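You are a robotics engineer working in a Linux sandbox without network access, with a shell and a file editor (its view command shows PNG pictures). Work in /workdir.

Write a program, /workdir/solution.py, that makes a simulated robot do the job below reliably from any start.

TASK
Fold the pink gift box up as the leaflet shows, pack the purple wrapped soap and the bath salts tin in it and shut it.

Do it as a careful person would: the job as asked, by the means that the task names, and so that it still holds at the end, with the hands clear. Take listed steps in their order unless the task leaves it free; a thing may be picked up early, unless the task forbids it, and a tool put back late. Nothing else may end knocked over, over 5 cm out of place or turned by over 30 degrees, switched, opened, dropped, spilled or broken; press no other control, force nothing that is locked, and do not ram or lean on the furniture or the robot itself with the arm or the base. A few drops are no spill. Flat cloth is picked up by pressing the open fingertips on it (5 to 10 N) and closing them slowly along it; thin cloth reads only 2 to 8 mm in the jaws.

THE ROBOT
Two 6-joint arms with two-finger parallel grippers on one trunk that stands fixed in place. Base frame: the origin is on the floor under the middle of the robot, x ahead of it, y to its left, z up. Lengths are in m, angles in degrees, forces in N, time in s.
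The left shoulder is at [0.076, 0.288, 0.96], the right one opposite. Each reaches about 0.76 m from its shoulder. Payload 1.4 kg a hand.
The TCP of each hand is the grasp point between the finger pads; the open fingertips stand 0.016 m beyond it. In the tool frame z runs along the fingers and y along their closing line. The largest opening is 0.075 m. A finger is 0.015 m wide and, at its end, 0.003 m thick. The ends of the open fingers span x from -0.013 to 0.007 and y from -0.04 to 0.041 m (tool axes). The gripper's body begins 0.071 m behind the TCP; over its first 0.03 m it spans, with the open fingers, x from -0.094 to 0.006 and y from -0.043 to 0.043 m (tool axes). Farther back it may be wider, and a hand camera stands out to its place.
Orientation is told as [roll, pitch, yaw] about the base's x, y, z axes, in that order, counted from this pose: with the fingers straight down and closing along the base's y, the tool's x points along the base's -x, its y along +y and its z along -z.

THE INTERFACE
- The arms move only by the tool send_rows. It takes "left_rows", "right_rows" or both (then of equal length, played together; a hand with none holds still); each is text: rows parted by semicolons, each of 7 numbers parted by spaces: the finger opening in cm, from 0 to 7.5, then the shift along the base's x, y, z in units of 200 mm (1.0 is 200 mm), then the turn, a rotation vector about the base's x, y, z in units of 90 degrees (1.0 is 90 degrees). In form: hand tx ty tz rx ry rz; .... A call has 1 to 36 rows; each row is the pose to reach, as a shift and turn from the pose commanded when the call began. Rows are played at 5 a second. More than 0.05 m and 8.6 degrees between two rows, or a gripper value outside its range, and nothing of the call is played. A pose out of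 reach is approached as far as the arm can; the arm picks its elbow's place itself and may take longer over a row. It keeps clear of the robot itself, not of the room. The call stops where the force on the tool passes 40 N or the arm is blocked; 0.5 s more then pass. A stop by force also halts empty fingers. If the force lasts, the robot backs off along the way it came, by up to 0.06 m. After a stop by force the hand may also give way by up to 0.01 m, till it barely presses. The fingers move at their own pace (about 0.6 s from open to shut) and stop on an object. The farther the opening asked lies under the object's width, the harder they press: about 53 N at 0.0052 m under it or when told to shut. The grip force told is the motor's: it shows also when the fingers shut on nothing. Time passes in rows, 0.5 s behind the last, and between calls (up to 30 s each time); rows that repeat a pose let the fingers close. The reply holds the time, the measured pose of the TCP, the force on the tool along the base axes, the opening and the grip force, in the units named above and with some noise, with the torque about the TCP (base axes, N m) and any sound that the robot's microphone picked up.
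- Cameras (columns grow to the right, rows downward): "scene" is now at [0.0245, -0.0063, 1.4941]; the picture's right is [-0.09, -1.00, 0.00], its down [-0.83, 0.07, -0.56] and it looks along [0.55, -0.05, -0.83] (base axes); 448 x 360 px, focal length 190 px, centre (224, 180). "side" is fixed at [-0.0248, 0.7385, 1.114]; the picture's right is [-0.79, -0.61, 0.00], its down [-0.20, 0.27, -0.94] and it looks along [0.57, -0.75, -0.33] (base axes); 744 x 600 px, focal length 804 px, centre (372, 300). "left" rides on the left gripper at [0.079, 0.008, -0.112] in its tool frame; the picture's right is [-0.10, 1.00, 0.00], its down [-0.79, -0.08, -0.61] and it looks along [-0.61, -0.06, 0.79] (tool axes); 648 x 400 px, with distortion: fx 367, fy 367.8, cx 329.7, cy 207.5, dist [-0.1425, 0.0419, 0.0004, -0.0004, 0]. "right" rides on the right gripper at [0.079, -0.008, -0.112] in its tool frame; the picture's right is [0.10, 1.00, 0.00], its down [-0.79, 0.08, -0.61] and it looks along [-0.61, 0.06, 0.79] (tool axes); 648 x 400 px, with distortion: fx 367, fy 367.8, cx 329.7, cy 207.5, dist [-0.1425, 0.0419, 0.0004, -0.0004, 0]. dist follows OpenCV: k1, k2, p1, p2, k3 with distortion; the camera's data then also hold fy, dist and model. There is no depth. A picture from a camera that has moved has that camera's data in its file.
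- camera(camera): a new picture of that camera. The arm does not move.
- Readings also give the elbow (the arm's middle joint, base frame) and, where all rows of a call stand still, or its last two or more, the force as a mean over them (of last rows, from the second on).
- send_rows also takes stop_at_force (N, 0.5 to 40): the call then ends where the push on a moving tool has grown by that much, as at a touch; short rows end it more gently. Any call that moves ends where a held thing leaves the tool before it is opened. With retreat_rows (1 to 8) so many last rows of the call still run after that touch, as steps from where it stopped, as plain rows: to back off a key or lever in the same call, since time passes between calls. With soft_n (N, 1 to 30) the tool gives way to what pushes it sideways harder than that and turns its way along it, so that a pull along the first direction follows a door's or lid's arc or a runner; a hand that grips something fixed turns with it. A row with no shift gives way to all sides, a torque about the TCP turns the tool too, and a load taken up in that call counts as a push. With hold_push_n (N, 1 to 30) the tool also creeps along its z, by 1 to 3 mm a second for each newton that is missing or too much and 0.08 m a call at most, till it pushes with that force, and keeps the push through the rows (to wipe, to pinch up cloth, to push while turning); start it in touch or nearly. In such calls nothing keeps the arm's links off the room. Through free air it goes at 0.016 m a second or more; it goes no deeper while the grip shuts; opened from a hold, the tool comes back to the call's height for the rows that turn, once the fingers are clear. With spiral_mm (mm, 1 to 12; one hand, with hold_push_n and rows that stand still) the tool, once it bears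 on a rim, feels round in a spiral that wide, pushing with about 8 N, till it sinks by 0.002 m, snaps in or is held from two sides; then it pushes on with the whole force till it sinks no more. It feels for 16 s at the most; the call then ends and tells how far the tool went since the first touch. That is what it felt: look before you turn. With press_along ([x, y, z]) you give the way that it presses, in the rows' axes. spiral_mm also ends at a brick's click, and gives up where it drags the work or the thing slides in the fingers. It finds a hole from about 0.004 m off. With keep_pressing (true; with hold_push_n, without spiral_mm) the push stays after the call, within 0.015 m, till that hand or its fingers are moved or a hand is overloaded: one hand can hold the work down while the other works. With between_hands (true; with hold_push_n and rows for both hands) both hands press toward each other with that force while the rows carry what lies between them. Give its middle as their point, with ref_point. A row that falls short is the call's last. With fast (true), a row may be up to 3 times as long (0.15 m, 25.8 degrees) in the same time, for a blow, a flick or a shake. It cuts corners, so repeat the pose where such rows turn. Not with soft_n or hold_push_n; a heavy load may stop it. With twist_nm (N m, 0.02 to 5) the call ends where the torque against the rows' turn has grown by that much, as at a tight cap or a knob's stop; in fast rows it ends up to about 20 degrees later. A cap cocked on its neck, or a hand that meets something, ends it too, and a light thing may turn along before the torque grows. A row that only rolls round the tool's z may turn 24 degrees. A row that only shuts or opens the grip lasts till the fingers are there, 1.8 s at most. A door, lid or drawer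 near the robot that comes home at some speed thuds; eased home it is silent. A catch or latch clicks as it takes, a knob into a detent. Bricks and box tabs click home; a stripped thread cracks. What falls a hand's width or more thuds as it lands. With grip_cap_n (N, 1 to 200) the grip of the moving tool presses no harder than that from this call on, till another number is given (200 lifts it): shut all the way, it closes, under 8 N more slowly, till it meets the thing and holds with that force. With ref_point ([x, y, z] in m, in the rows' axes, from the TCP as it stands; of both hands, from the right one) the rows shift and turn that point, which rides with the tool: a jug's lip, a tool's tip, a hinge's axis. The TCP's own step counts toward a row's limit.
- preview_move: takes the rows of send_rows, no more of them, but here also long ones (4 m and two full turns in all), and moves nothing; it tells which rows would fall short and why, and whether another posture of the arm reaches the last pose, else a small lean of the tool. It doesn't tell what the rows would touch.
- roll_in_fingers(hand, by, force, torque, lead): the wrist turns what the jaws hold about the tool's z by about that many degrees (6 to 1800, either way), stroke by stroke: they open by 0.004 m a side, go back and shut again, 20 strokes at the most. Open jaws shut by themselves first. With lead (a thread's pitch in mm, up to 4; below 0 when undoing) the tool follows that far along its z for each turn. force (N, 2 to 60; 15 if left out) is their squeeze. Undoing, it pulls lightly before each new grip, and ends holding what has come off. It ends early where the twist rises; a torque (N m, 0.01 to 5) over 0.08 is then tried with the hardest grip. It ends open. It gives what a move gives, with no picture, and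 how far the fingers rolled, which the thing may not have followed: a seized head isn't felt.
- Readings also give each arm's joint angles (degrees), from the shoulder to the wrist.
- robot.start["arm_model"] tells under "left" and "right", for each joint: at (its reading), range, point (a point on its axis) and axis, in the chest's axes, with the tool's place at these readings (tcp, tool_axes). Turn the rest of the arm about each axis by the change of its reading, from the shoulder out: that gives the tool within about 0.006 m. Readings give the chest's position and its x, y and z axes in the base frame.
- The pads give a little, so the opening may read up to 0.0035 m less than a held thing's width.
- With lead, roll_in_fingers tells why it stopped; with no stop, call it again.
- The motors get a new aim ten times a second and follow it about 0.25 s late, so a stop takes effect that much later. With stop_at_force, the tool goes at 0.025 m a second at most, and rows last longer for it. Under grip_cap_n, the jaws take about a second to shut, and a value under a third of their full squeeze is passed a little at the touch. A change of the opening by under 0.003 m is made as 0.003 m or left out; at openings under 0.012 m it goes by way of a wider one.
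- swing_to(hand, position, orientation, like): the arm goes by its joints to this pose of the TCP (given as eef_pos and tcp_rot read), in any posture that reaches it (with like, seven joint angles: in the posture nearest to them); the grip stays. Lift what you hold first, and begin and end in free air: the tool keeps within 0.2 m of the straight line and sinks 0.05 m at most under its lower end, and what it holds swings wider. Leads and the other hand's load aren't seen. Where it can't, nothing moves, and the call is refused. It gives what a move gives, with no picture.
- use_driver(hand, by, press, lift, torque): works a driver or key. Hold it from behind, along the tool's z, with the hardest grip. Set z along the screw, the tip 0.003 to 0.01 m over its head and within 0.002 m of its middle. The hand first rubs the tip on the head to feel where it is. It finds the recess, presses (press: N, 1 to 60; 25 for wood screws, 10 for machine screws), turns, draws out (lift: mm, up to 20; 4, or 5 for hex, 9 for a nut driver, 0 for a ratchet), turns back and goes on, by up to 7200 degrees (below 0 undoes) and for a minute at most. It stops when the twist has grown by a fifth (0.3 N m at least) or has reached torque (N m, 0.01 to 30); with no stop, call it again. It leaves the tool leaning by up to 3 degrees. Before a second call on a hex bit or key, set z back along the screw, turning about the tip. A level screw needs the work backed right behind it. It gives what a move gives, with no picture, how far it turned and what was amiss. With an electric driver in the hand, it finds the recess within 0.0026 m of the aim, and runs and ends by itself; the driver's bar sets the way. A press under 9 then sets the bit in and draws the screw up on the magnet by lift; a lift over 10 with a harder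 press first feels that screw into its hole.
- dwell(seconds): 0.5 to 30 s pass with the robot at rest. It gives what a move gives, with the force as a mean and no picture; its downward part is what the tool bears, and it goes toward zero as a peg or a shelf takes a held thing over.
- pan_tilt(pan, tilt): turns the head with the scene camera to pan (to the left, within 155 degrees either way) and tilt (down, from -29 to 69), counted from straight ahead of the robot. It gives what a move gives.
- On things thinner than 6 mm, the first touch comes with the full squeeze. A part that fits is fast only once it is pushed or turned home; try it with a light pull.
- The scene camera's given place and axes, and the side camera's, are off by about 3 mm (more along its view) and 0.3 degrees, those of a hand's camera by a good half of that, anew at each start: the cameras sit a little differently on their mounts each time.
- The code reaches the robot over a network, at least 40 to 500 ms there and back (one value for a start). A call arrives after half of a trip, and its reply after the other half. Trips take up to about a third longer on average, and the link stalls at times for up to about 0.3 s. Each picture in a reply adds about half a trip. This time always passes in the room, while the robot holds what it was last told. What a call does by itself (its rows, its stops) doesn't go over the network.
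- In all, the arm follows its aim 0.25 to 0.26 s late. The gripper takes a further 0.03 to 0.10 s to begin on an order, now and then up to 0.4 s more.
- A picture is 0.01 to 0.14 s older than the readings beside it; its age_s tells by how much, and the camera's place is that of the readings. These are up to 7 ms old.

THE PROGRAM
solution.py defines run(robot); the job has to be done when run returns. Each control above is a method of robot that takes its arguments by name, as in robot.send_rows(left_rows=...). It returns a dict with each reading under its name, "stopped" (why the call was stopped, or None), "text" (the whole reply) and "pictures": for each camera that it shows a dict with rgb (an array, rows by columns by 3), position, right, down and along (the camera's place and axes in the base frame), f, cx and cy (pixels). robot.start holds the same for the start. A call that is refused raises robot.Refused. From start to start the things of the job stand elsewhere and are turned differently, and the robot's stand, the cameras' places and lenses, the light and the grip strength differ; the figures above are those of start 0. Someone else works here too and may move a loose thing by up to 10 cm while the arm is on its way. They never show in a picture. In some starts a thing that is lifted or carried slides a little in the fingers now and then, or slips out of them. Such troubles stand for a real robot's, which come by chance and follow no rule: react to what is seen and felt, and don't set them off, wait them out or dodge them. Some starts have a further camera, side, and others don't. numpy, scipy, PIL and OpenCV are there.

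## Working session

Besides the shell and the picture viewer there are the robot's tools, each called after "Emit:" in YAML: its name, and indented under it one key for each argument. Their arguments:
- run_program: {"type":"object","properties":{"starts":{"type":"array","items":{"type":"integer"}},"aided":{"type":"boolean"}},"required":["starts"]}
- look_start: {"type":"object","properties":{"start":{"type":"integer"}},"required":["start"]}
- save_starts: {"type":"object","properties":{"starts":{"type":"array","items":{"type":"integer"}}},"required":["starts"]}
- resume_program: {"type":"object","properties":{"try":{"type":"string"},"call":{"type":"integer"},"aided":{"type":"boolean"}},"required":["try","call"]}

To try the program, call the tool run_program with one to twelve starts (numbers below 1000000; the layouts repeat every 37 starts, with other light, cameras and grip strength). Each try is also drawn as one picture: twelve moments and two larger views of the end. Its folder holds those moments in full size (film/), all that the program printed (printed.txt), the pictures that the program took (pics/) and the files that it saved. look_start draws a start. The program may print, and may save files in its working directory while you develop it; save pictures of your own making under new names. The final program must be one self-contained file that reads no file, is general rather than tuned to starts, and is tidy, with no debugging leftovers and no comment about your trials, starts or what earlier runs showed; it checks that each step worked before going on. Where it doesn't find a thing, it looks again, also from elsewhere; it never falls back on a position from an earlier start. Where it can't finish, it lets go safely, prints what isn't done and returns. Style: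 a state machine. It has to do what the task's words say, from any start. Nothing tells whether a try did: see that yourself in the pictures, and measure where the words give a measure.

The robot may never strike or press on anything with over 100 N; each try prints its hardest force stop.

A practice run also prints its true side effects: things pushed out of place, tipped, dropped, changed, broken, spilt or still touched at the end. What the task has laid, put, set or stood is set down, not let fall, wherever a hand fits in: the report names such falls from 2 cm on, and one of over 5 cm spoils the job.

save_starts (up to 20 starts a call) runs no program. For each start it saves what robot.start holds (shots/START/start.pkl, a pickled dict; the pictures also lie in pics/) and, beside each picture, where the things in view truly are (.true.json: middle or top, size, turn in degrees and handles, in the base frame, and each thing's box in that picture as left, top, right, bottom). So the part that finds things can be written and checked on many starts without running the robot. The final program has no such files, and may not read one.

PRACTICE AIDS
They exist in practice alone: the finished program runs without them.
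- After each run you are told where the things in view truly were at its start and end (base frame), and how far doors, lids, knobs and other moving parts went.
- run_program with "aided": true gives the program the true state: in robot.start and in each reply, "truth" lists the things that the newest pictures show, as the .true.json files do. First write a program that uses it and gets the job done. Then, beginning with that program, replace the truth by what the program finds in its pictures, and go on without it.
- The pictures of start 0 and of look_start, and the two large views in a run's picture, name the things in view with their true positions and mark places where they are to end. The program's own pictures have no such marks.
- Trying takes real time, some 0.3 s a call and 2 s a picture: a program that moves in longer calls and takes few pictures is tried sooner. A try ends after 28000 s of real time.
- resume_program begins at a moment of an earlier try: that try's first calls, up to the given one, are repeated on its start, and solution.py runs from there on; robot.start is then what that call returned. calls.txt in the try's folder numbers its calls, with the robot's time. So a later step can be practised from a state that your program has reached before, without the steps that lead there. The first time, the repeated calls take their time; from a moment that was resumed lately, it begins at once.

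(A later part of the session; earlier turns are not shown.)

```bash
cd /workdir/dev; cat base.py armmodel.py rob.py box.py
```

```text
import copy
import numpy as np
import cv2
from scipy.spatial import cKDTree
from scipy.spatial.transform import Rotation
np.set_printoptions(precision=4, suppress=True, linewidth=220)
HANDS = ('left', 'right')
DOWN = np.diag([-1.0, 1.0, -1.0])
EX, EY, EZ = np.eye(3)

def unit(v):
    v = np.asarray(v, float); return v / np.linalg.norm(v)
def turn(v):
    return cv2.Rodrigues(np.asarray(v, float))[0]
def rotvec(R):
    return Rotation.from_matrix(R).as_rotvec()
def frame(R=np.eye(3), p=(0, 0, 0)):
    T = np.eye(4); T[:3, :3] = R; T[:3, 3] = p; return T
def inv(T):
    return frame(T[:3, :3].T, -T[:3, :3].T @ T[:3, 3])
def apply(T, P):
    return np.asarray(P, float) @ T[:3, :3].T + T[:3, 3]
def about(point, axis, angle):
    R = turn(np.asarray(axis, float) * angle); return frame(R, point - R @ point)
def from_rpy(a):
    return Rotation.from_euler('xyz', a, degrees=True).as_matrix() @ DOWN
def to_rpy(R):
    return Rotation.from_matrix(R @ DOWN).as_euler('xyz', degrees=True)
def flat(x, y, yaw, z=0.7215):
    return frame(turn(EZ * yaw), (x, y, z))
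def gap(A, B):
    return np.r_[A[:3, 3] - B[:3, 3], rotvec(A[:3, :3] @ B[:3, :3].T)]

class Chain:
    """Kinematics of one arm."""
    def __init__(s, model, chest):
        k = [i for i, (lo, hi) in enumerate(model['range']) if hi > lo]
        s.used = k
        s.q0 = np.radians(model['at'])[k]
        s.lo, s.hi = np.radians(model['range'])[k].T
        s.point = np.array(model['point'])[k] + chest
        s.axis = np.array([unit(model['axis'][i]) for i in k])
        u, _, vt = np.linalg.svd(np.array(model['tool_axes']).T)
        s.tool = frame(u @ vt, np.array(model['tcp']) + chest)
    def adjusted(s, x):
        """The chain with joint offsets x[:6], a tool offset x[6:12] and a base offset x[12:18]."""
        c = copy.copy(s); W = frame(turn(x[15:18]), x[12:15])
        c.q0 = s.q0 - x[:6]; c.point = apply(W, s.point); c.axis = s.axis @ W[:3, :3].T
        c.tool = W @ s.tool @ frame(turn(x[9:12]), x[6:9])
        return c
    def links(s, q):
        T = np.eye(4); out = []
        for p, a, d in zip(s.point, s.axis, q - s.q0):
            T = T @ about(p, a, d); out.append(T)
        return out
    def fk(s, q):
        return s.links(q)[-1] @ s.tool
    def jac(s, q):
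        L = s.links(q); T = L[-1] @ s.tool
        A = np.array([M[:3, :3] @ a for M, a in zip(L, s.axis)])
        P = np.array([apply(M, p) for M, p in zip(L, s.point)])
        return T, np.hstack([np.cross(A, T[:3, 3] - P), A]).T
    def solve(s, T):
        """Joint angles for many poses at once, and by how much (m) the wrist is out of reach."""
        T = np.asarray(T); o, up = s.point[0], s.axis[0] * np.sign(s.axis[0, 2])
        n0, a5, a6 = s.axis[1], s.axis[4], s.axis[5]; r0 = np.cross(n0, up)
        wrist = s.point[5] + a6 * ((s.point[4] - s.point[5]) @ a6)
        p = (np.r_[s.point[1:4], [wrist]] - o) @ (r0 + 1j * up)
        M = T @ inv(s.tool); R = M[:, :3, :3]; w = R @ wrist + M[:, :3, 3] - o; roll = R @ a6
        az = np.arctan2(w @ n0, w @ r0); c, n = np.cos(az)[:, None], np.sin(az)[:, None]
        r, side = c * r0 + n * n0, c * n0 - n * r0
        five = np.cross(side, roll) * np.sign(np.cross(n0, a6) @ a5); five /= np.linalg.norm(five, axis=1)[:, None] + 1e-12
        pitch = (np.sum(five * r, 1) + 1j * five @ up) / (a5 @ (r0 + 1j * up))
        d = np.sum(w * r, 1) + 1j * w @ up - (p[3] - p[2]) * pitch - p[0]
        l1, l2 = abs(p[1] - p[0]), abs(p[2] - p[1])
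        upper = d / abs(d) * np.exp(1j * np.arccos(np.clip((l1 ** 2 + abs(d) ** 2 - l2 ** 2) / (2 * l1 * abs(d)), -1, 1))) * l1
        u, f = upper / (p[1] - p[0]), (d - upper) / (p[2] - p[1])
        signed = lambda a, b, axis: np.arctan2(np.sum(np.cross(a, b) * axis, -1), np.sum(a * b, -1))
        q5 = signed(np.cross(five, side), roll, five) - signed(np.cross(a5, n0), a6, a5)
        dq = np.c_[az * np.sign(s.axis[0, 2]), -np.angle(u), -np.angle(f / u), -np.angle(pitch / f), q5, signed(five, R @ a5, roll)]
        mid = (s.lo + s.hi) / 2
        return (s.q0 + dq - mid + np.pi) % (2 * np.pi) - np.pi + mid, np.maximum(abs(d) - l1 - l2, 0)
    def margin(s, T):
        q, out = s.solve(T)
        return np.degrees(np.minimum(q - s.lo - np.radians([0, 0, 20, 0, 15, 0]), s.hi - q - np.radians([0, 0, 0, 0, 15, 0])).min(1)) - 1000 * out
    def ik(s, goal, q, its=30):
        q = q.copy(); w = np.array([1, 1, 1, .2, .2, .2])
        for _ in range(its):
            T, J = s.jac(q); e = gap(goal, T) * w
            if np.linalg.norm(e) < 2e-5: break
            J = J * w[:, None]
            d = np.linalg.solve(J.T @ J + 1e-5 * np.eye(6), J.T @ e)
            q = np.clip(q + d * min(1, 0.4 / np.abs(d).max()), s.lo, s.hi)
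        return q, np.linalg.norm(e)

class Picture:
    def __init__(s, d):
        s.rgb = d['rgb']
        u, _, vt = np.linalg.svd(np.array([d['right'], d['down'], d['along']], float).T)
        s.pose = frame(u @ vt, d['position'])
        s.f = np.array([d['f'], d.get('fy', d['f'])]); s.c = np.array([d['cx'], d['cy']]) - 0.5
        s.k = np.array(d.get('dist', np.zeros(5)), float)
        s.h, s.w = s.rgb.shape[:2]
    def project(s, P):
        """P in the camera's frame."""
        z = np.maximum(P[..., 2], 1e-3); x, y = P[..., 0] / z, P[..., 1] / z
        r2 = np.minimum(x * x + y * y, 4.0); k1, k2, p1, p2, k3 = s.k
        g = 1 + r2 * (k1 + r2 * (k2 + r2 * k3))
        return np.stack([x * g + 2 * p1 * x * y + p2 * (r2 + 2 * x * x), y * g + p1 * (r2 + 2 * y * y) + 2 * p2 * x * y], -1) * s.f + s.c
    def rays(s, uv):
        K = np.array([[s.f[0], 0, s.c[0]], [0, s.f[1], s.c[1]], [0, 0, 1]])
        n = cv2.undistortPointsIter(np.asarray(uv, float).reshape(-1, 1, 2), K, s.k, None, None, (3, 20, 1e-6))[:, 0]
        return np.c_[n, np.ones(len(n))]
    def sample(s, img, uv):
        uv = np.asarray(uv, np.float32)
        return cv2.remap(img, uv[..., 0], uv[..., 1], cv2.INTER_LINEAR, borderMode=cv2.BORDER_REPLICATE)
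    def inside(s, uv, m=2):
        return (uv[..., 0] > m) & (uv[..., 0] < s.w - 1 - m) & (uv[..., 1] > m) & (uv[..., 1] < s.h - 1 - m)
ARM_MODEL = {'left': {'at': [35.88, 24.3, 0.0, 85.16, 69.92, 89.56, 35.57], 'range': [[-148.0, 173.0], [-88.0, 118.0], [0.0, 0.0], [2.0, 175.0], [-88.0, 88.0], [2.0, 178.0], [-118.0, 118.0]], 'point': [[0.06, 0.3, -0.0409], [0.0762, 0.2883, 0.0], [0.0762, 0.2883, 0.0], [0.1642, 0.2246, 0.2406], [0.3676, 0.0775, 0.2155], [0.4002, 0.0539, 0.142], [0.3684, 0.0766, 0.1062]], 'axis': [[0.0, 0.0, -1.0], [0.5861, 0.8102, 0.0], [0.0, 0.0, 0.0], [0.5861, 0.8102, 0.0], [0.5861, 0.8102, 0.0], [0.8102, -0.5861, 0.0107], [-0.0042, 0.0125, 0.9999]], 'slides': [False, False, False, False, False, False, False], 'tcp': [0.3249, 0.0752, -0.0249], 'tool_axes': [[-1.0, 0.0055, -0.0043], [0.0056, 0.9999, -0.0124], [0.0042, -0.0125, -0.9999]]}, 'right': {'at': [-43.75, 23.88, 0.0, 85.7, 69.75, 90.5, -43.62], 'range': [[-148.0, 173.0], [-88.0, 118.0], [0.0, 0.0], [2.0, 175.0], [-88.0, 88.0], [2.0, 178.0], [-118.0, 118.0]], 'point': [[0.06, -0.3, -0.0409], [0.0745, -0.3138, 0.0], [0.0745, -0.3138, 0.0], [0.1517, -0.3877, 0.2414], [0.3329, -0.5612, 0.2159], [0.3621, -0.5892, 0.1423], [0.3336, -0.5624, 0.1066]], 'axis': [[0.0, 0.0, 1.0], [0.6915, 0.7224, 0.0], [0.0, 0.0, 0.0], [0.6915, 0.7224, 0.0], [0.6915, 0.7224, 0.0], [-0.7224, 0.6914, -0.0118], [0.0025, -0.0145, -0.9999]], 'slides': [False, False, False, False, False, False, False], 'tcp': [0.29, -0.5642, -0.0245], 'tool_axes': [[-1.0, 0.0022, -0.0025], [0.0022, 0.9999, -0.0145], [0.0025, -0.0145, -0.9999]]}}
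import time, pickle
LAG = np.radians([0.25, 0.8, 0.5, 0.5, 0.45, 0.38])
KP = np.array([80, 80, 80, 10, 10, 10.0])
TIP = np.array([0, 0, 0.016])
LOG = []
OUT = open('out.txt', 'w')
def P(*a): print(*a, file=OUT, flush=True)
def fm(v): return ','.join(str(int(round(x))) for x in v)
def tool(B, tip, yaw, lean=(0, 0), at=TIP):
    """tip in mm (box frame), yaw in deg (direction of the hand's body in box frame), lean: wrist displaced toward (x,y) by that many degrees."""
    R = B[:3, :3] @ turn(np.radians([-lean[1], lean[0], 0])) @ turn(EZ * np.radians(yaw)) @ DOWN
    return frame(R, apply(B, np.array(tip) / 1000) - R @ at)
class Rob:
    def __init__(s, robot, dq=None):
        s.r = robot; s.last = robot.start; s.n = 0; s.log = LOG; s.unsure = set(); s.truth = {}
        s.model = ARM_MODEL
        s.chain = {h: Chain(s.model[h], np.array([0, 0, 0.96])) for h in HANDS}
        s.real = {h: s.chain[h].adjusted(dq[h]) if dq else s.chain[h] for h in HANDS}
        s.cmd = {h: s.read(h) for h in HANDS}
        s.aim = {h: s.true(h) for h in HANDS}
        s.lag = {h: np.zeros(6) for h in HANDS}
        s.push = {h: np.zeros(3) for h in HANDS}; s.at = {h: TIP for h in HANDS}
        s.grip = {h: min(0.075, s.last[h + '_grip_width']) for h in HANDS}
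        s.note(robot.start); s.B = np.eye(4); s.k = 0
    def note(s, r):
        for t in r.get('truth', []): s.truth[t['name'].replace('pink gift box ', '')] = t
    def read(s, h): return frame(from_rpy(s.last[h + '_tcp_rot']), s.last[h + '_eef_pos'])
    def q(s, h): return s.chain[h].ik(s.read(h), np.radians(s.last[h + '_joint angles'])[s.chain[h].used])[0]
    def true(s, h): return s.real[h].fk(s.q(h))
    def call(s, name, **k):
        t = time.time(); r = getattr(s.r, name)(**k); s.n += 1
        if 'left_eef_pos' in r: s.last = r
        s.note(r)
        s.log.append((name, k, {a: b for a, b in r.items() if a != 'pictures'}, {h: s.cmd[h].copy() for h in HANDS}))
        extra = [l for l in r['text'].split('\n') if l.split(':')[0].split('_')[0] not in ('time', 'left', 'right', 'chest position', 'chest axes', 'head pan, tilt', 'taken') and 'joints allow' not in l and 'stops so far' not in l and not l.startswith('stopped')]
        if name != 'camera' and (extra or r.get('stopped')): P(f'#{s.n} {name} stopped={str(r.get("stopped"))[:70]}', extra or '')
        return r
    def shoot(s, cam, name=None):
        r = s.call('camera', camera=cam); d = r['pictures'][cam]
        s.log[-1][2]['pic'] = d; s.log[-1][2]['state'] = {a: b for a, b in s.last.items() if a != 'pictures'}
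        if name is not None:
            s.k += 1; im = d['rgb'][..., ::-1].copy(); cv2.putText(im, f'{s.k} {name}', (5, 20), 0, 0.7, (0, 0, 255), 2); cv2.imwrite(f'my_{s.k:03d}_{cam}.jpg', im)
        return Picture(d)
    def angles(s):
        return ' '.join(f"{''.join(w[0] for w in k.split()) if k != 'lid' else k}={t['now']:.0f}" for k, t in sorted(s.truth.items()) if 'now' in t and abs(t['now']) > 2.5)
    def box(s):
        t = s.truth['pink gift box']; c = np.array(t['centre']); a = np.radians(t['yaw'])
        return flat(c[0], c[1], a)
    def sync(s, h, T):
        q, _ = s.real[h].ik(T, s.q(h)); C = s.chain[h].fk(q)
        s.call('swing_to', hand=h, position=C[:3, 3].tolist(), orientation=to_rpy(C[:3, :3]).tolist())
        s.cmd[h] = C; s.aim[h] = T; s.lag[h] = np.zeros(6); s.show([h])
    def show(s, hands):
        t = s.truth.get('pink gift box'); line = f'#{s.n}'
        for h in hands:
            T = s.true(h); tip = apply(inv(s.B), apply(T, TIP)) * 1000; e = tip - apply(inv(s.B), apply(s.aim[h], TIP)) * 1000
            line += f' |{h[0]} {fm(tip)} e {fm(e)} F {fm(s.B[:3, :3].T @ s.last[h + "_force"])} w{s.last[h + "_grip_width"]*1000:.0f}'
        P(line, '|', s.angles(), '|', fm(apply(inv(s.B), t['centre']) * 1000), int(t['yaw']), t['tilt'] or '')
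    def move(s, goals, step=0.03, astep=6.0, hold=0, quiet=False, **k):
        """goals: hand -> list of T or dict(T=, grip=, push=)"""
        paths = {h: [] for h in goals}
        cur = {h: dict(T=s.aim[h], grip=s.grip[h], push=s.push[h]) for h in goals}
        for i in range(max(len(g) for g in goals.values())):
            tg = {h: g[min(i, len(g) - 1)] for h, g in goals.items()}
            tg = {h: {**cur[h], **(t if isinstance(t, dict) else dict(T=t))} for h, t in tg.items()}
            g = {h: gap(tg[h]['T'] @ frame(p=TIP), cur[h]['T'] @ frame(p=TIP)) for h in goals}
            n = int(np.ceil(max(max(np.linalg.norm(v[:3]) / step, np.degrees(np.linalg.norm(v[3:])) / astep, np.linalg.norm(tg[h]['push'] - cur[h]['push']) / 3, 1e-6) for h, v in g.items())))
            for h in goals:
                A = cur[h]['T'] @ frame(p=TIP)
                paths[h] += [(frame(turn(g[h][3:] * j / n) @ A[:3, :3], A[:3, 3] + g[h][:3] * j / n) @ frame(p=-TIP), tg[h]['grip'], cur[h]['push'] + (np.array(tg[h]['push']) - cur[h]['push']) * j / n) for j in range(1, n + 1)]
                cur[h] = tg[h]; cur[h]['push'] = np.array(cur[h]['push'], float)
        cmds = {}
        for h in goals:
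            paths[h] += [paths[h][-1]] * hold
            ch = s.real[h]; q = ch.solve([s.aim[h]])[0][0]; cmds[h] = []; bad = False
            for T, g, F in paths[h]:
                (q1,), (e,) = ch.solve([T]); e += np.abs(np.clip(q1, ch.lo, ch.hi) - q1).max()
                if e > 1e-3 and not bad: bad = True; P('UNREACHABLE', h, round(e, 3), np.degrees(q1).round())
                q1 = np.clip(q1, ch.lo, ch.hi)
                s.lag[h] = np.clip(s.lag[h] + 3 * (q1 - q), -LAG, LAG); q = q1
                Tq, J = ch.jac(q)
                qc = q + s.lag[h] + J.T @ np.r_[F, np.cross(Tq[:3, :3] @ s.at[h], F)] / KP
                cmds[h].append((s.chain[h].fk(np.clip(qc, ch.lo + 0.03, ch.hi - 0.03)), g))
            s.aim[h], s.grip[h], s.push[h] = paths[h][-1]
        for a in range(0, len(next(iter(paths.values()))), 36):
            args = {}
            for h in goals:
                A = s.cmd[h]
                args[h + '_rows'] = '; '.join(' '.join(f'{x:.5f}' for x in [g * 100, *(gap(T, A) / np.repeat([0.2, np.pi / 2], 3))]) for T, g in cmds[h][a:a + 36])
                s.cmd[h] = cmds[h][a:a + 36][-1][0]
            r = s.call('send_rows', **args, **k)
            if r['stopped'] or 'out of reach' in r['text']:
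                for h in goals: s.cmd[h] = s.read(h); s.aim[h] = s.true(h); s.push[h] = np.zeros(3); s.unsure.add(h)
                break
        if not quiet: s.show(list(goals))
        return r
    def save(s): pickle.dump(s.log, open('log.pkl', 'wb'))
def _cal(dq, mp, mr, bp, br):
    B = flat(0.4622, 0.098, np.radians(-13.6))
    W = B @ inv(frame(turn(np.radians(br)), np.array(bp) / 1000)) @ inv(B)
    return np.r_[np.radians(dq), np.array(mp) / 1000, np.radians(mr), W[:3, 3], rotvec(W[:3, :3])]
DQ0 = {'left': _cal([0.2, -0.3, 1.7, 1.6, 1.4, 2.5], [0.8, -0.8, -1.2], [-0.1, 0, 0], [-15.8, -2.7, -2.1], [-0.3, 0.5, 0.38]),
       'right': _cal([-0.1, 0.2, 0.6, 0.3, -0.2, 0.3], [-0.2, -0.5, 1.5], [0, -0.1, 0], [-5.8, -0.6, -1.9], [0.46, 0.99, 0.01])}
# panel: parent, hinge point in the flat blank (mm), outward direction, outline in the flat blank (mm)
def _mirror(pts): return [(-x, y) for x, y in pts]
def _sym(pts): return pts + _mirror(pts)[::-1]
PANELS = {'base': (None, (0, 0), (0, 1), _sym([(81.5, -71.5), (81.5, 71.5)])),
    'front wall': ('base', (0, -71.5), (0, -1), _sym([(81.5, -122.6), (81.5, -71.5)])),
    'wall top': ('front wall', (0, -122.6), (0, -1), _sym([(78, -129.3), (78.5, -122.6)])),
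    'inner wall': ('wall top', (0, -129.3), (0, -1), _sym([(28, -177.5), (28.5, -180), (60.5, -180), (61, -177.5), (76, -177.5), (78, -129.3)])),
    'back wall': ('base', (0, 71.5), (0, 1), _sym([(81, 71.5), (81, 122.7)])),
    'lid': ('back wall', (0, 122.7), (0, 1), _sym([(77.1, 122.7), (77.1, 255.6)])),
    'lid flap': ('lid', (0, 255.6), (0, 1), _sym([(72, 255.6), (61, 298)]))}
for _name, _m in (('right', 1), ('left', -1)):
    _f = lambda pts: pts if _m > 0 else _mirror(pts)[::-1]
    PANELS[_name + ' side'] = ('base', (81.5 * _m, 0), (_m, 0), _f([(81.5, -68.2), (132.7, -68.2), (132.7, 68.2), (81.5, 68.2)]))
    PANELS[_name + ' front ear'] = (_name + ' side', (107.8 * _m, -68.2), (0, -1), _f([(84.3, -68.2), (84.3, -126.5), (121, -126.5), (131.3, -106.5), (131.3, -68.2)]))
    PANELS[_name + ' back ear'] = (_name + ' side', (107.8 * _m, 68.2), (0, 1), _f([(131.3, 68.2), (131.3, 106), (121, 126.5), (84.3, 126.5), (84.3, 68.2)]))
    PANELS[_name + ' lid wing'] = ('lid', (77.1 * _m, 190), (_m, 0), _f([(77.1, 128.5), (86, 131), (96, 140), (105, 151), (113, 163), (120.5, 176), (120.5, 233), (77.1, 248)]))
def crease(name):
    """Frame of a crease in the flat blank: x outward, y along the crease, z up."""
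    _, p, u, _ = PANELS[name]; u = np.r_[u, 0.0]
    return frame(np.array([u, np.cross(EZ, u), EZ]).T, np.r_[p, 0] / 1000)
def bend(deg): return frame(turn(-EY * np.radians(deg)))
def folded(name, angles):
    if name == 'base': return np.eye(4)
    C = crease(name)
    return folded(PANELS[name][0], angles) @ C @ bend(angles.get(name, 0.0)) @ inv(C)
def hinge(B, name, angles): return B @ folded(PANELS[name][0], angles) @ crease(name)
```

```bash
cd /workdir/dev; cat body.py prim.py plan.py
```

```text
def hand_points(w):
    """Points (tool frame) on the surface of a hand with opening w."""
    pts = []
    for z, x0, x1, t in ((16, -5, 5, 3), (8, -8, 5.5, 5), (0, -11, 6, 7), (-10, -15, 6.5, 10), (-20, -20, 7, 13), (-30, -28, 7.5, 16), (-40, -38, 8, 19), (-52, -60, 8, 23), (-65, -90, 8, 27)):
        for x in np.linspace(x0, x1, 2 + int((x1 - x0) / 22)):
            for m in (1, -1): pts += [(x, m * w * 500, z), (x, m * min(w * 500 + t, 50), z)]
    pts += [(x, y, z) for x in (-94, -69, -44, -19, 6) for y in (-44, -22, 0, 22, 44) for z in (-71, -92)]
    pts += [(-44 + 30 * np.cos(a), 30 * np.sin(a), z) for a in np.arange(8) * np.pi / 4 for z in (-120, -150, -175, -197)]
    pts += [(82 + x, y, -122 + z) for x, z in ((-20, 0), (20, 0), (0, 20), (0, -20)) for y in (-22, 22)] + [(x, 0, -126) for x in (0, 20, 40)]
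    return np.array(pts) / 1000
def hand(H, phi, tau, flip, p, at=TIP):
    """Hand in the plane that stands at phi on the crease H, tilted along the crease by tau; its point `at` at p (mm, crease frame)."""
    F = bend(phi)[:3, :3]; t = np.radians(tau)
    z = -(np.cos(t) * F[:, 0] + np.sin(t) * F[:, 1]); y = flip * F[:, 2]
    R = H[:3, :3] @ np.array([np.cross(y, z), y, z]).T
    return frame(R, apply(H, np.array(p, float) / 1000) - R @ at)
def outer(flip, w): return TIP + [0, -flip * w / 2, 0]
def polar(r, a, y=0, off=0):
    a = np.radians(a); return (r * np.cos(a) - off * np.sin(a), y, r * np.sin(a) + off * np.cos(a))
class Job(Rob):
    def go(s, h, *g, **k): return s.move({h: list(g)}, **{'quiet': True, **k})
    def look(s, label=None, cam='side'):
        s.shoot(cam, label); s.A = {k: t['now'] for k, t in s.truth.items() if 'now' in t}
        t = s.truth['pink gift box']
        return f"{s.angles()} | box {fm(apply(inv(s.B), t['centre']) * 1000)} {t['yaw']:.0f} {t['tilt'] or ''}"
    def rebox(s):
        s.look(); s.shoot('scene'); s.A = {k: t['now'] for k, t in s.truth.items() if 'now' in t}
        t = s.truth['pink gift box']; c = np.array(t['centre']); a = np.radians(t['yaw']); B = flat(c[0], c[1], a)
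        m, r = [np.zeros(3)], [c]
        for k, t in s.truth.items():
            if k in ('left side', 'right side', 'front wall', 'back wall', 'lid') and 'pivot' in t:
                m.append(hinge(np.eye(4), k, s.A)[:3, 3]); r.append(t['pivot'])
        m, r = np.array(m)[:, :2] @ [1, 1j], np.array(r)[:, :2] @ [1, 1j]
        y = np.angle(np.sum((r - r.mean()) * np.conj(m - m.mean()))) if len(m) > 3 else a
        c = r.mean() - m.mean() * np.exp(1j * y)
        s.B = flat(c.real, c.imag, y); P('box', np.round([c.real, c.imag, np.degrees(y)], 4), s.angles()); return s.B
    def H(s, name, **a): return hinge(s.B, name, {**s.A, **a})
    def at_now(s, h, H, at): return apply(inv(H), apply(s.true(h), at)) * 1000
    def settle(s, h, tol=0.0006, n=4):
        T = s.aim[h]; qg, _ = s.real[h].ik(T, s.q(h))
        for i in range(n):
            if np.linalg.norm(apply(s.true(h), TIP) - apply(T, TIP)) < tol: break
            q = s.q(h); e = qg - q; qc = s.chain[h].ik(s.cmd[h], q)[0]
            same = e * (qc - q) > 0; size = np.where(same, np.clip(np.abs(qc - q), 0.6 * LAG, 1.5 * LAG), 0.8 * LAG)
            s.lag[h] = np.where(np.abs(e) > np.radians(0.04), np.sign(e) * size, 0.5 * (qc - q))
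            s.go(h, T, hold=0)
    def hold(s, h, p, yaw, lean, f=22, high=90):
        s.at[h] = TIP
        s.go(h, dict(T=tool(s.B, (*p, high), yaw, lean), grip=0.0), tool(s.B, (*p, 12), yaw, lean))
        s.go(h, tool(s.B, (*p, 1.5), yaw, lean), dict(push=-f * EZ), step=0.005)
    def unhold(s, h, up=0.1):
        s.go(h, dict(push=np.zeros(3)), frame(p=EZ * up) @ s.aim[h])
    def lift(s, h, H, r, y, flip, w=0.04, phi=85, tau=0, top=45, f=6, fp=0.6, down=4):
        F = lambda x, z: H[:3, :3] @ [x, 0, z]
        at = s.at[h] = outer(flip, w); now = lambda: s.at_now(h, H, at)
        t = lambda x, z, p=phi: hand(H, p, tau, flip, (x, y, z), at)
        s.go(h, dict(T=t(r + 6, 70), grip=w), t(r + 6, 12)); s.go(h, t(r + 5, -1), dict(push=F(0, -down)), step=0.004); P('down', now().round(1))
        s.go(h, t(r - 1, -1), dict(push=F(-f - 1, -down)), step=0.003); P('catch', now().round(1))
        s.go(h, *[dict(T=t(r * np.cos(a), -1 + r * np.sin(a)), push=F(-f * np.cos(a) - fp * np.sin(a) * min(1, a / 0.3), -f * np.sin(a) + fp * np.cos(a) * min(1, a / 0.3))) for a in np.radians(np.arange(0, top + 1, 5))], step=0.006, hold=1)
        P('lift', top, now().round(1), s.look())
        a = np.radians(top)
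        s.go(h, dict(T=t((r + 12) * np.cos(a), (r + 12) * np.sin(a)), push=F(0, 0)), t(r + 12, 30), step=0.008); P('free', s.look())
    def scoop(s, h, H, a0, a1, r, y, flip, w=0.04, phi=60, tau=0, f=1.0, d=18):
        """Outer pad under the raised edge, then up along the arc."""
        F = lambda x, z: H[:3, :3] @ [x, 0, z]
        at = s.at[h] = outer(flip, w); c, n = np.cos(np.radians(phi)), np.sin(np.radians(phi))
        t = lambda x, z: hand(H, phi, tau, flip, (x, y, z), at)
        def pt(a):
            x, _, z = polar(r, a, 0, -1.5); k = min(d, (z - 1) / n); return x - k * c, z - k * n
        x, z = pt(a0)
        s.go(h, dict(T=t(x + 25, z + 25), grip=w), t(x + 12, z), step=0.01)
        s.go(h, t(x, z), *[dict(T=t(*pt(a)), push=F(-n, c) * f) for a in np.linspace(a0, a1, 8)[1:]], step=0.005, hold=1)
        P('scoop', s.at_now(h, H, at).round(1), np.round(pt(a1), 1), s.look())
        s.go(h, dict(T=t(*pt((a0 + a1) / 2)), push=F(0, 0)), t(x + 15, z + 15), t(x + 15, 70), step=0.01); P('free', s.look())
    def pinch(s, h, H, a0, phi, tau, flip, y, L=51, rg=27, w=0.05, up=50):
        """Self-aligning grasp of a flap that rests at a0; ends with the flap at phi."""
        s.at[h] = TIP
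        def pose(a, w): return hand(H, phi, tau, flip, polar(rg, a, y, 1.5), TIP + [0, flip * w / 2, 0])
        need = lambda a: ((L - rg) * np.sin(np.radians(phi - a)) + 3) / 1000
        w = max(w, need(a0) + 0.02); T = pose(a0, need(a0))
        s.go(h, dict(T=T @ frame(p=(0, 0, -up / 1000)), grip=w)); s.go(h, T, step=0.012)
        s.go(h, dict(grip=need(a0) + 0.002), hold=1)
        s.go(h, *[dict(T=pose(a, need(a)), grip=need(a) if a < phi else 0.0) for a in np.linspace(a0, phi, 4)[1:]], step=0.004, hold=3)
        s.G = inv(H @ bend(phi)) @ pose(phi, 0.003)
        if s.last['stopped']: s.go(h, dict(T=pose(phi, 0.003), grip=0.0), step=0.004, hold=3)
    def swing(s, h, H, *angles, push=-1.5 * EZ, **k):
        a0 = np.degrees(np.arctan2(*(inv(H) @ s.aim[h] @ inv(s.G))[[2, 0], 0])); a0 += 360 * (a0 < -90); path = []
        for a1 in angles:
            path += list(np.linspace(a0, a1, int(abs(a1 - a0) / 4) + 2)[1:]); a0 = a1
        s.go(h, *[dict(T=H @ bend(a) @ s.G, push=push) for a in path], **k)
    def drop(s, h, w=0.025, up=0.05):
        s.go(h, dict(grip=w, push=np.zeros(3)), hold=2); s.go(h, s.aim[h] @ frame(p=(0, 0, -up)), step=0.015)
    def wrench(s, h): return f"F {fm(s.last[h + '_force'])} M {s.last[h + '_wrist_torque']} w {s.last[h + '_grip_width'] * 1000:.1f}"
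    def carry(s, h, B, lift=0.002):
        T = s.aim[h]; U = frame(p=EZ * lift)
        s.go(h, dict(T=U @ T, push=np.zeros(3)), U @ B @ inv(s.B) @ T, B @ inv(s.B) @ T, step=0.012, astep=3); s.B = B
    def choose(s, H, angles, y, hands=HANDS, taus=range(-50, 51, 10), rg=27, flips=(1, -1)):
        best = []
        for h in hands:
            for flip in flips:
                for tau in taus:
                    T = [hand(H, a, tau, flip, polar(rg, a, y)) for a in angles]; T += [t @ frame(p=(0, 0, -0.04)) for t in T[:1]]
                    m = s.real[h].margin(T).min(); best.append((min(m, 20) - abs(tau) / 6 + 0.01 * m, m, h, tau, flip))
        _, m, h, tau, flip = max(best); P('== chose', h, tau, flip, round(m)); return h, tau, flip
    def to(s, h, T):
        """Joint-space transit at a safe height."""
        A = s.aim[h]; top = max(0.86, A[2, 3], T[2, 3]); up = lambda M: frame(M[:3, :3], (*M[:2, 3], top))
        q0, q1 = s.real[h].solve([up(A), up(T)])[0]
        s.go(h, up(A), *[s.real[h].fk(q0 + (q1 - q0) * t) for t in np.linspace(0, 1, 8)[1:]], T)
    def drag(s, h, goal, yaw, lean=(0, 0), p=(0, 0), f=8):
        s.at[h] = TIP; B = s.B; T = tool(B, (*p, 1), yaw, lean); T1 = tool(goal, (*p, 1), yaw, lean); d = T1[:3, 3] - T[:3, 3]
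        s.go(h, dict(T=tool(B, (*p, 50), yaw, lean), grip=0.075), tool(B, (*p, 10), yaw, lean)); s.go(h, T, dict(push=-f * EZ), step=0.004)
        s.go(h, dict(push=-f * EZ + 0.45 * f * unit(d)), T1, step=0.01, astep=2); s.show([h])
        s.go(h, dict(push=-0.4 * f * EZ), dict(push=0 * EZ), tool(goal, (*p, 60), yaw, lean), step=0.015)
        P('dragged', s.look(), 'goal', fm(apply(inv(B), goal[:3, 3]) * 1000)); s.rebox()
TABLE = 0.72
def spin(axis, angles):
    """Rotation matrices about one axis for many angles."""
    K = np.cross(np.eye(3), axis); a = np.asarray(angles)[..., None, None]
    return np.eye(3) + np.sin(a) * K + (1 - np.cos(a)) * (K @ K)
def place(T, P):
    return np.asarray(P) @ np.swapaxes(T[..., :3, :3], -1, -2) + T[..., None, :3, 3]
def all_links(c, q):
    T = np.eye(4); out = []
    for p, a, d in zip(c.point, c.axis, (q - c.q0).T):
        M = np.tile(np.eye(4), (len(d), 1, 1)); M[:, :3, :3] = spin(a, d); M[:, :3, 3] = p - M[:, :3, :3] @ p
        T = T @ M; out.append(T)
    return out
def arm_cloud(c, q, w):
    L = all_links(c, q); H = hand_points(w)
    wrist = c.point[5] + c.axis[5] * ((c.point[4] - c.point[5]) @ c.axis[5]); out = unit(c.axis[4] * ((c.point[4] - wrist) @ c.axis[4]))
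    fore = [c.point[2] + (c.point[3] - c.point[2]) * t for t in (0, 0.2, 0.4, 0.6, 0.8, 1)]
    P = np.concatenate([place(L[5] @ c.tool, H), place(L[3], [wrist + out * 0.035, wrist + out * 0.06]), place(L[2], fore)], 1)
    return P, np.r_[np.zeros(len(H)), 0.033, 0.033, [0.038] * 5, 0.045], np.r_[H[:, 2] > -0.045, np.zeros(8, bool)]
def slab(T, lo, hi):
    lo, hi = np.array(lo, float), np.array(hi, float)
    return inv(T @ frame(p=(lo + hi) / 2)), (hi - lo) / 2
def slab_gap(block, P):
    d = np.abs(P @ block[0][:3, :3].T + block[0][:3, 3]) - block[1]
    return np.linalg.norm(np.maximum(d, 0), axis=-1) + np.minimum(d.max(-1), 0)
def family(name):
    return {name}.union(*[family(k) for k, v in PANELS.items() if v[0] == name])
def panel_slabs(B, A, skip=()):
    return [slab(B @ folded(k, A), np.r_[np.min(v[3], 0), -1.5] / 1000, np.r_[np.max(v[3], 0), 1.5] / 1000) for k, v in PANELS.items() if k not in skip]
TRUNK = slab(np.eye(4), (-0.2, -0.15, 0.3), (0.125, 0.15, 1.5))
class Planner(Job):
    def furniture(s): return [s.table] + s.things
    def quality(s, h, T, w, panels=(), fingers=False, other=None):
        """Per pose: 1 and more is comfortable, below 0 is impossible."""
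        c = s.real[h]; T = np.asarray(T); q = c.solve(T)[0]; score = np.minimum(c.margin(T) / 10, (np.radians(160) - q[:, 2]) / 0.2); ok = np.flatnonzero(score > -0.2)
        if not len(ok): return score
        P, r, tip = arm_cloud(c, q[ok], w); room = [(slab_gap(TRUNK, P) - r - 0.005).min(1) / 0.025]
        room += [(np.linalg.norm(P[:, :-6, :2] - c.point[0, :2], axis=-1) - r[:-6] - 0.1).min(1) / 0.03]
        room += [(slab_gap(b, P) - r - 0.004).min(1) / 0.02 for b in s.things]
        room += [(slab_gap(s.table, P) - r - 0.003 + tip * (not fingers)).min(1) / 0.012] + [((slab_gap(b, P) - r - np.where(tip, 0.003, 0.008)) / np.where(tip, 0.005, 0.01)).min(1) for b in panels]
        score[ok] = np.minimum(score[ok], np.min(room, 0))
        if other is not None: score[ok] = np.minimum(score[ok], s.apart(h, q[ok], w, other))
        return score
    def cloud(s, h, T=None, w=None):
        P, r, _ = arm_cloud(s.real[h], s.real[h].solve([s.aim[h] if T is None else T])[0], s.grip[h] if w is None else w)
        return cKDTree(P[0, :-8]), P[0, -8:], r[-8:]
    def apart(s, h, q, w, other):
        P, r, _ = arm_cloud(s.real[h], q, w); tree, C, R = other
        d = np.minimum(tree.query(P, distance_upper_bound=0.15)[0], (np.linalg.norm(P[:, :, None] - C, axis=-1) - R).min(-1)) - r
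        return (d.min(1) - 0.014) / 0.02
    def rank(s, options, w, panels=()):
        """options: dicts with h, poses, cost. Best first."""
        for h in HANDS:
            mine = [o for o in options if o['h'] == h]
            if not mine: continue
            q = s.quality(h, np.concatenate([o['poses'] for o in mine]), w, panels)
            for o, v in zip(mine, np.split(q, np.cumsum([len(o['poses']) for o in mine])[:-1])):
                turns = np.abs(np.diff(s.real[h].solve(o['poses'])[0], axis=0)).max(initial=0) if v.min() > 0 else 0
                o['room'] = v.min() if turns < 2.0 else -1; o['score'] = min(o['room'], 1) + 0.05 * min(o['room'], 3) - o.get('cost', 0)
        return sorted(options, key=lambda o: -o['score'])
    def pair(s, holds, works, w):
        best = (-9, None, None)
        for a in [o for o in holds if o['room'] > 0][:40]:
            mine = [o for o in works if o['h'] != a['h'] and o['room'] > 0][:12]
            if not mine or a['score'] + mine[0]['score'] <= best[0]: continue
            other = s.cloud(a['h'], a['poses'][-1], 0.003)
            for b in mine:
                if a['score'] + b['score'] <= best[0]: break
                room = s.apart(b['h'], s.real[b['h']].solve(b['poses'])[0], w, other).min()
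                score = a['score'] + b['score'] + 2 * min(room - 1, 0)
                if room > 0 and score > best[0]: best = (score, a, b)
        return best
    def transit(s, h, T, w=None):
        """Through free air to T."""
        if h in s.unsure: s.unsure.discard(h); s.sync(h, s.aim[h])
        c = s.real[h]; w = s.grip[h] if w is None else w; wide = max(w, s.grip[h]); panels = panel_slabs(s.B, s.A); other = s.cloud(OTHER[h])
        q0, q1 = c.solve([s.aim[h], T])[0]; rng = np.random.default_rng(0)
        poses = lambda q: all_links(c, q)[-1] @ c.tool
        line = lambda *qs: np.concatenate([np.linspace(a, b, int(np.abs(b - a) @ [8, 8, 8, 4, 4, 3]) + 3)[1:] for a, b in zip(qs, qs[1:])])
        rate = lambda q: s.quality(h, poses(q), wide, panels, True, other)
        need = min(1, rate(np.array([q0, q1])).min() - 0.05); best = (-9, None)
        raised = lambda M, z: c.solve([frame(p=EZ * z) @ M])[0][0]
        routes = [()] + [(raised(s.aim[h], a), raised(T, b)) for a, b in ((0.04, 0.04), (0.08, 0.08), (0.02, 0.1), (0.1, 0.02), (0.14, 0.14))]
        home = c.solve([HOME[h]])[0][0]
        for i in range(150):
            t = np.sort(rng.uniform(0, 1, 2)); pull = rng.uniform(0, 0.8) * np.array([1, 1, 1, 1, 1, 0])
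            routes.append(tuple(q + (home - q) * pull + rng.normal(0, 0.15, 6) + [0, -0.15, -0.1, 0, 0, 0] for q in q0 + t[:, None] * (q1 - q0)))
        for via in routes:
            path = line(q0, *via, q1); room = rate(path).min()
            if room > best[0]: best = (room, path)
            if room >= need: break
        if best[0] < min(need, 0.3): P('== POOR TRANSIT', h, round(best[0], 2), round(need, 2))
        s.go(h, *[dict(T=M, grip=w) for M in poses(best[1])], step=0.04, astep=7.5)
    def park(s, h):
        if np.abs(s.aim[h] - HOME[h]).max() > 0.01: s.transit(h, HOME[h])
OTHER = dict(zip(HANDS, HANDS[::-1]))
HOME = {h: frame(DOWN, (0.30, 0.42 * m, 0.95)) for h, m in zip(HANDS, (1, -1))}
```

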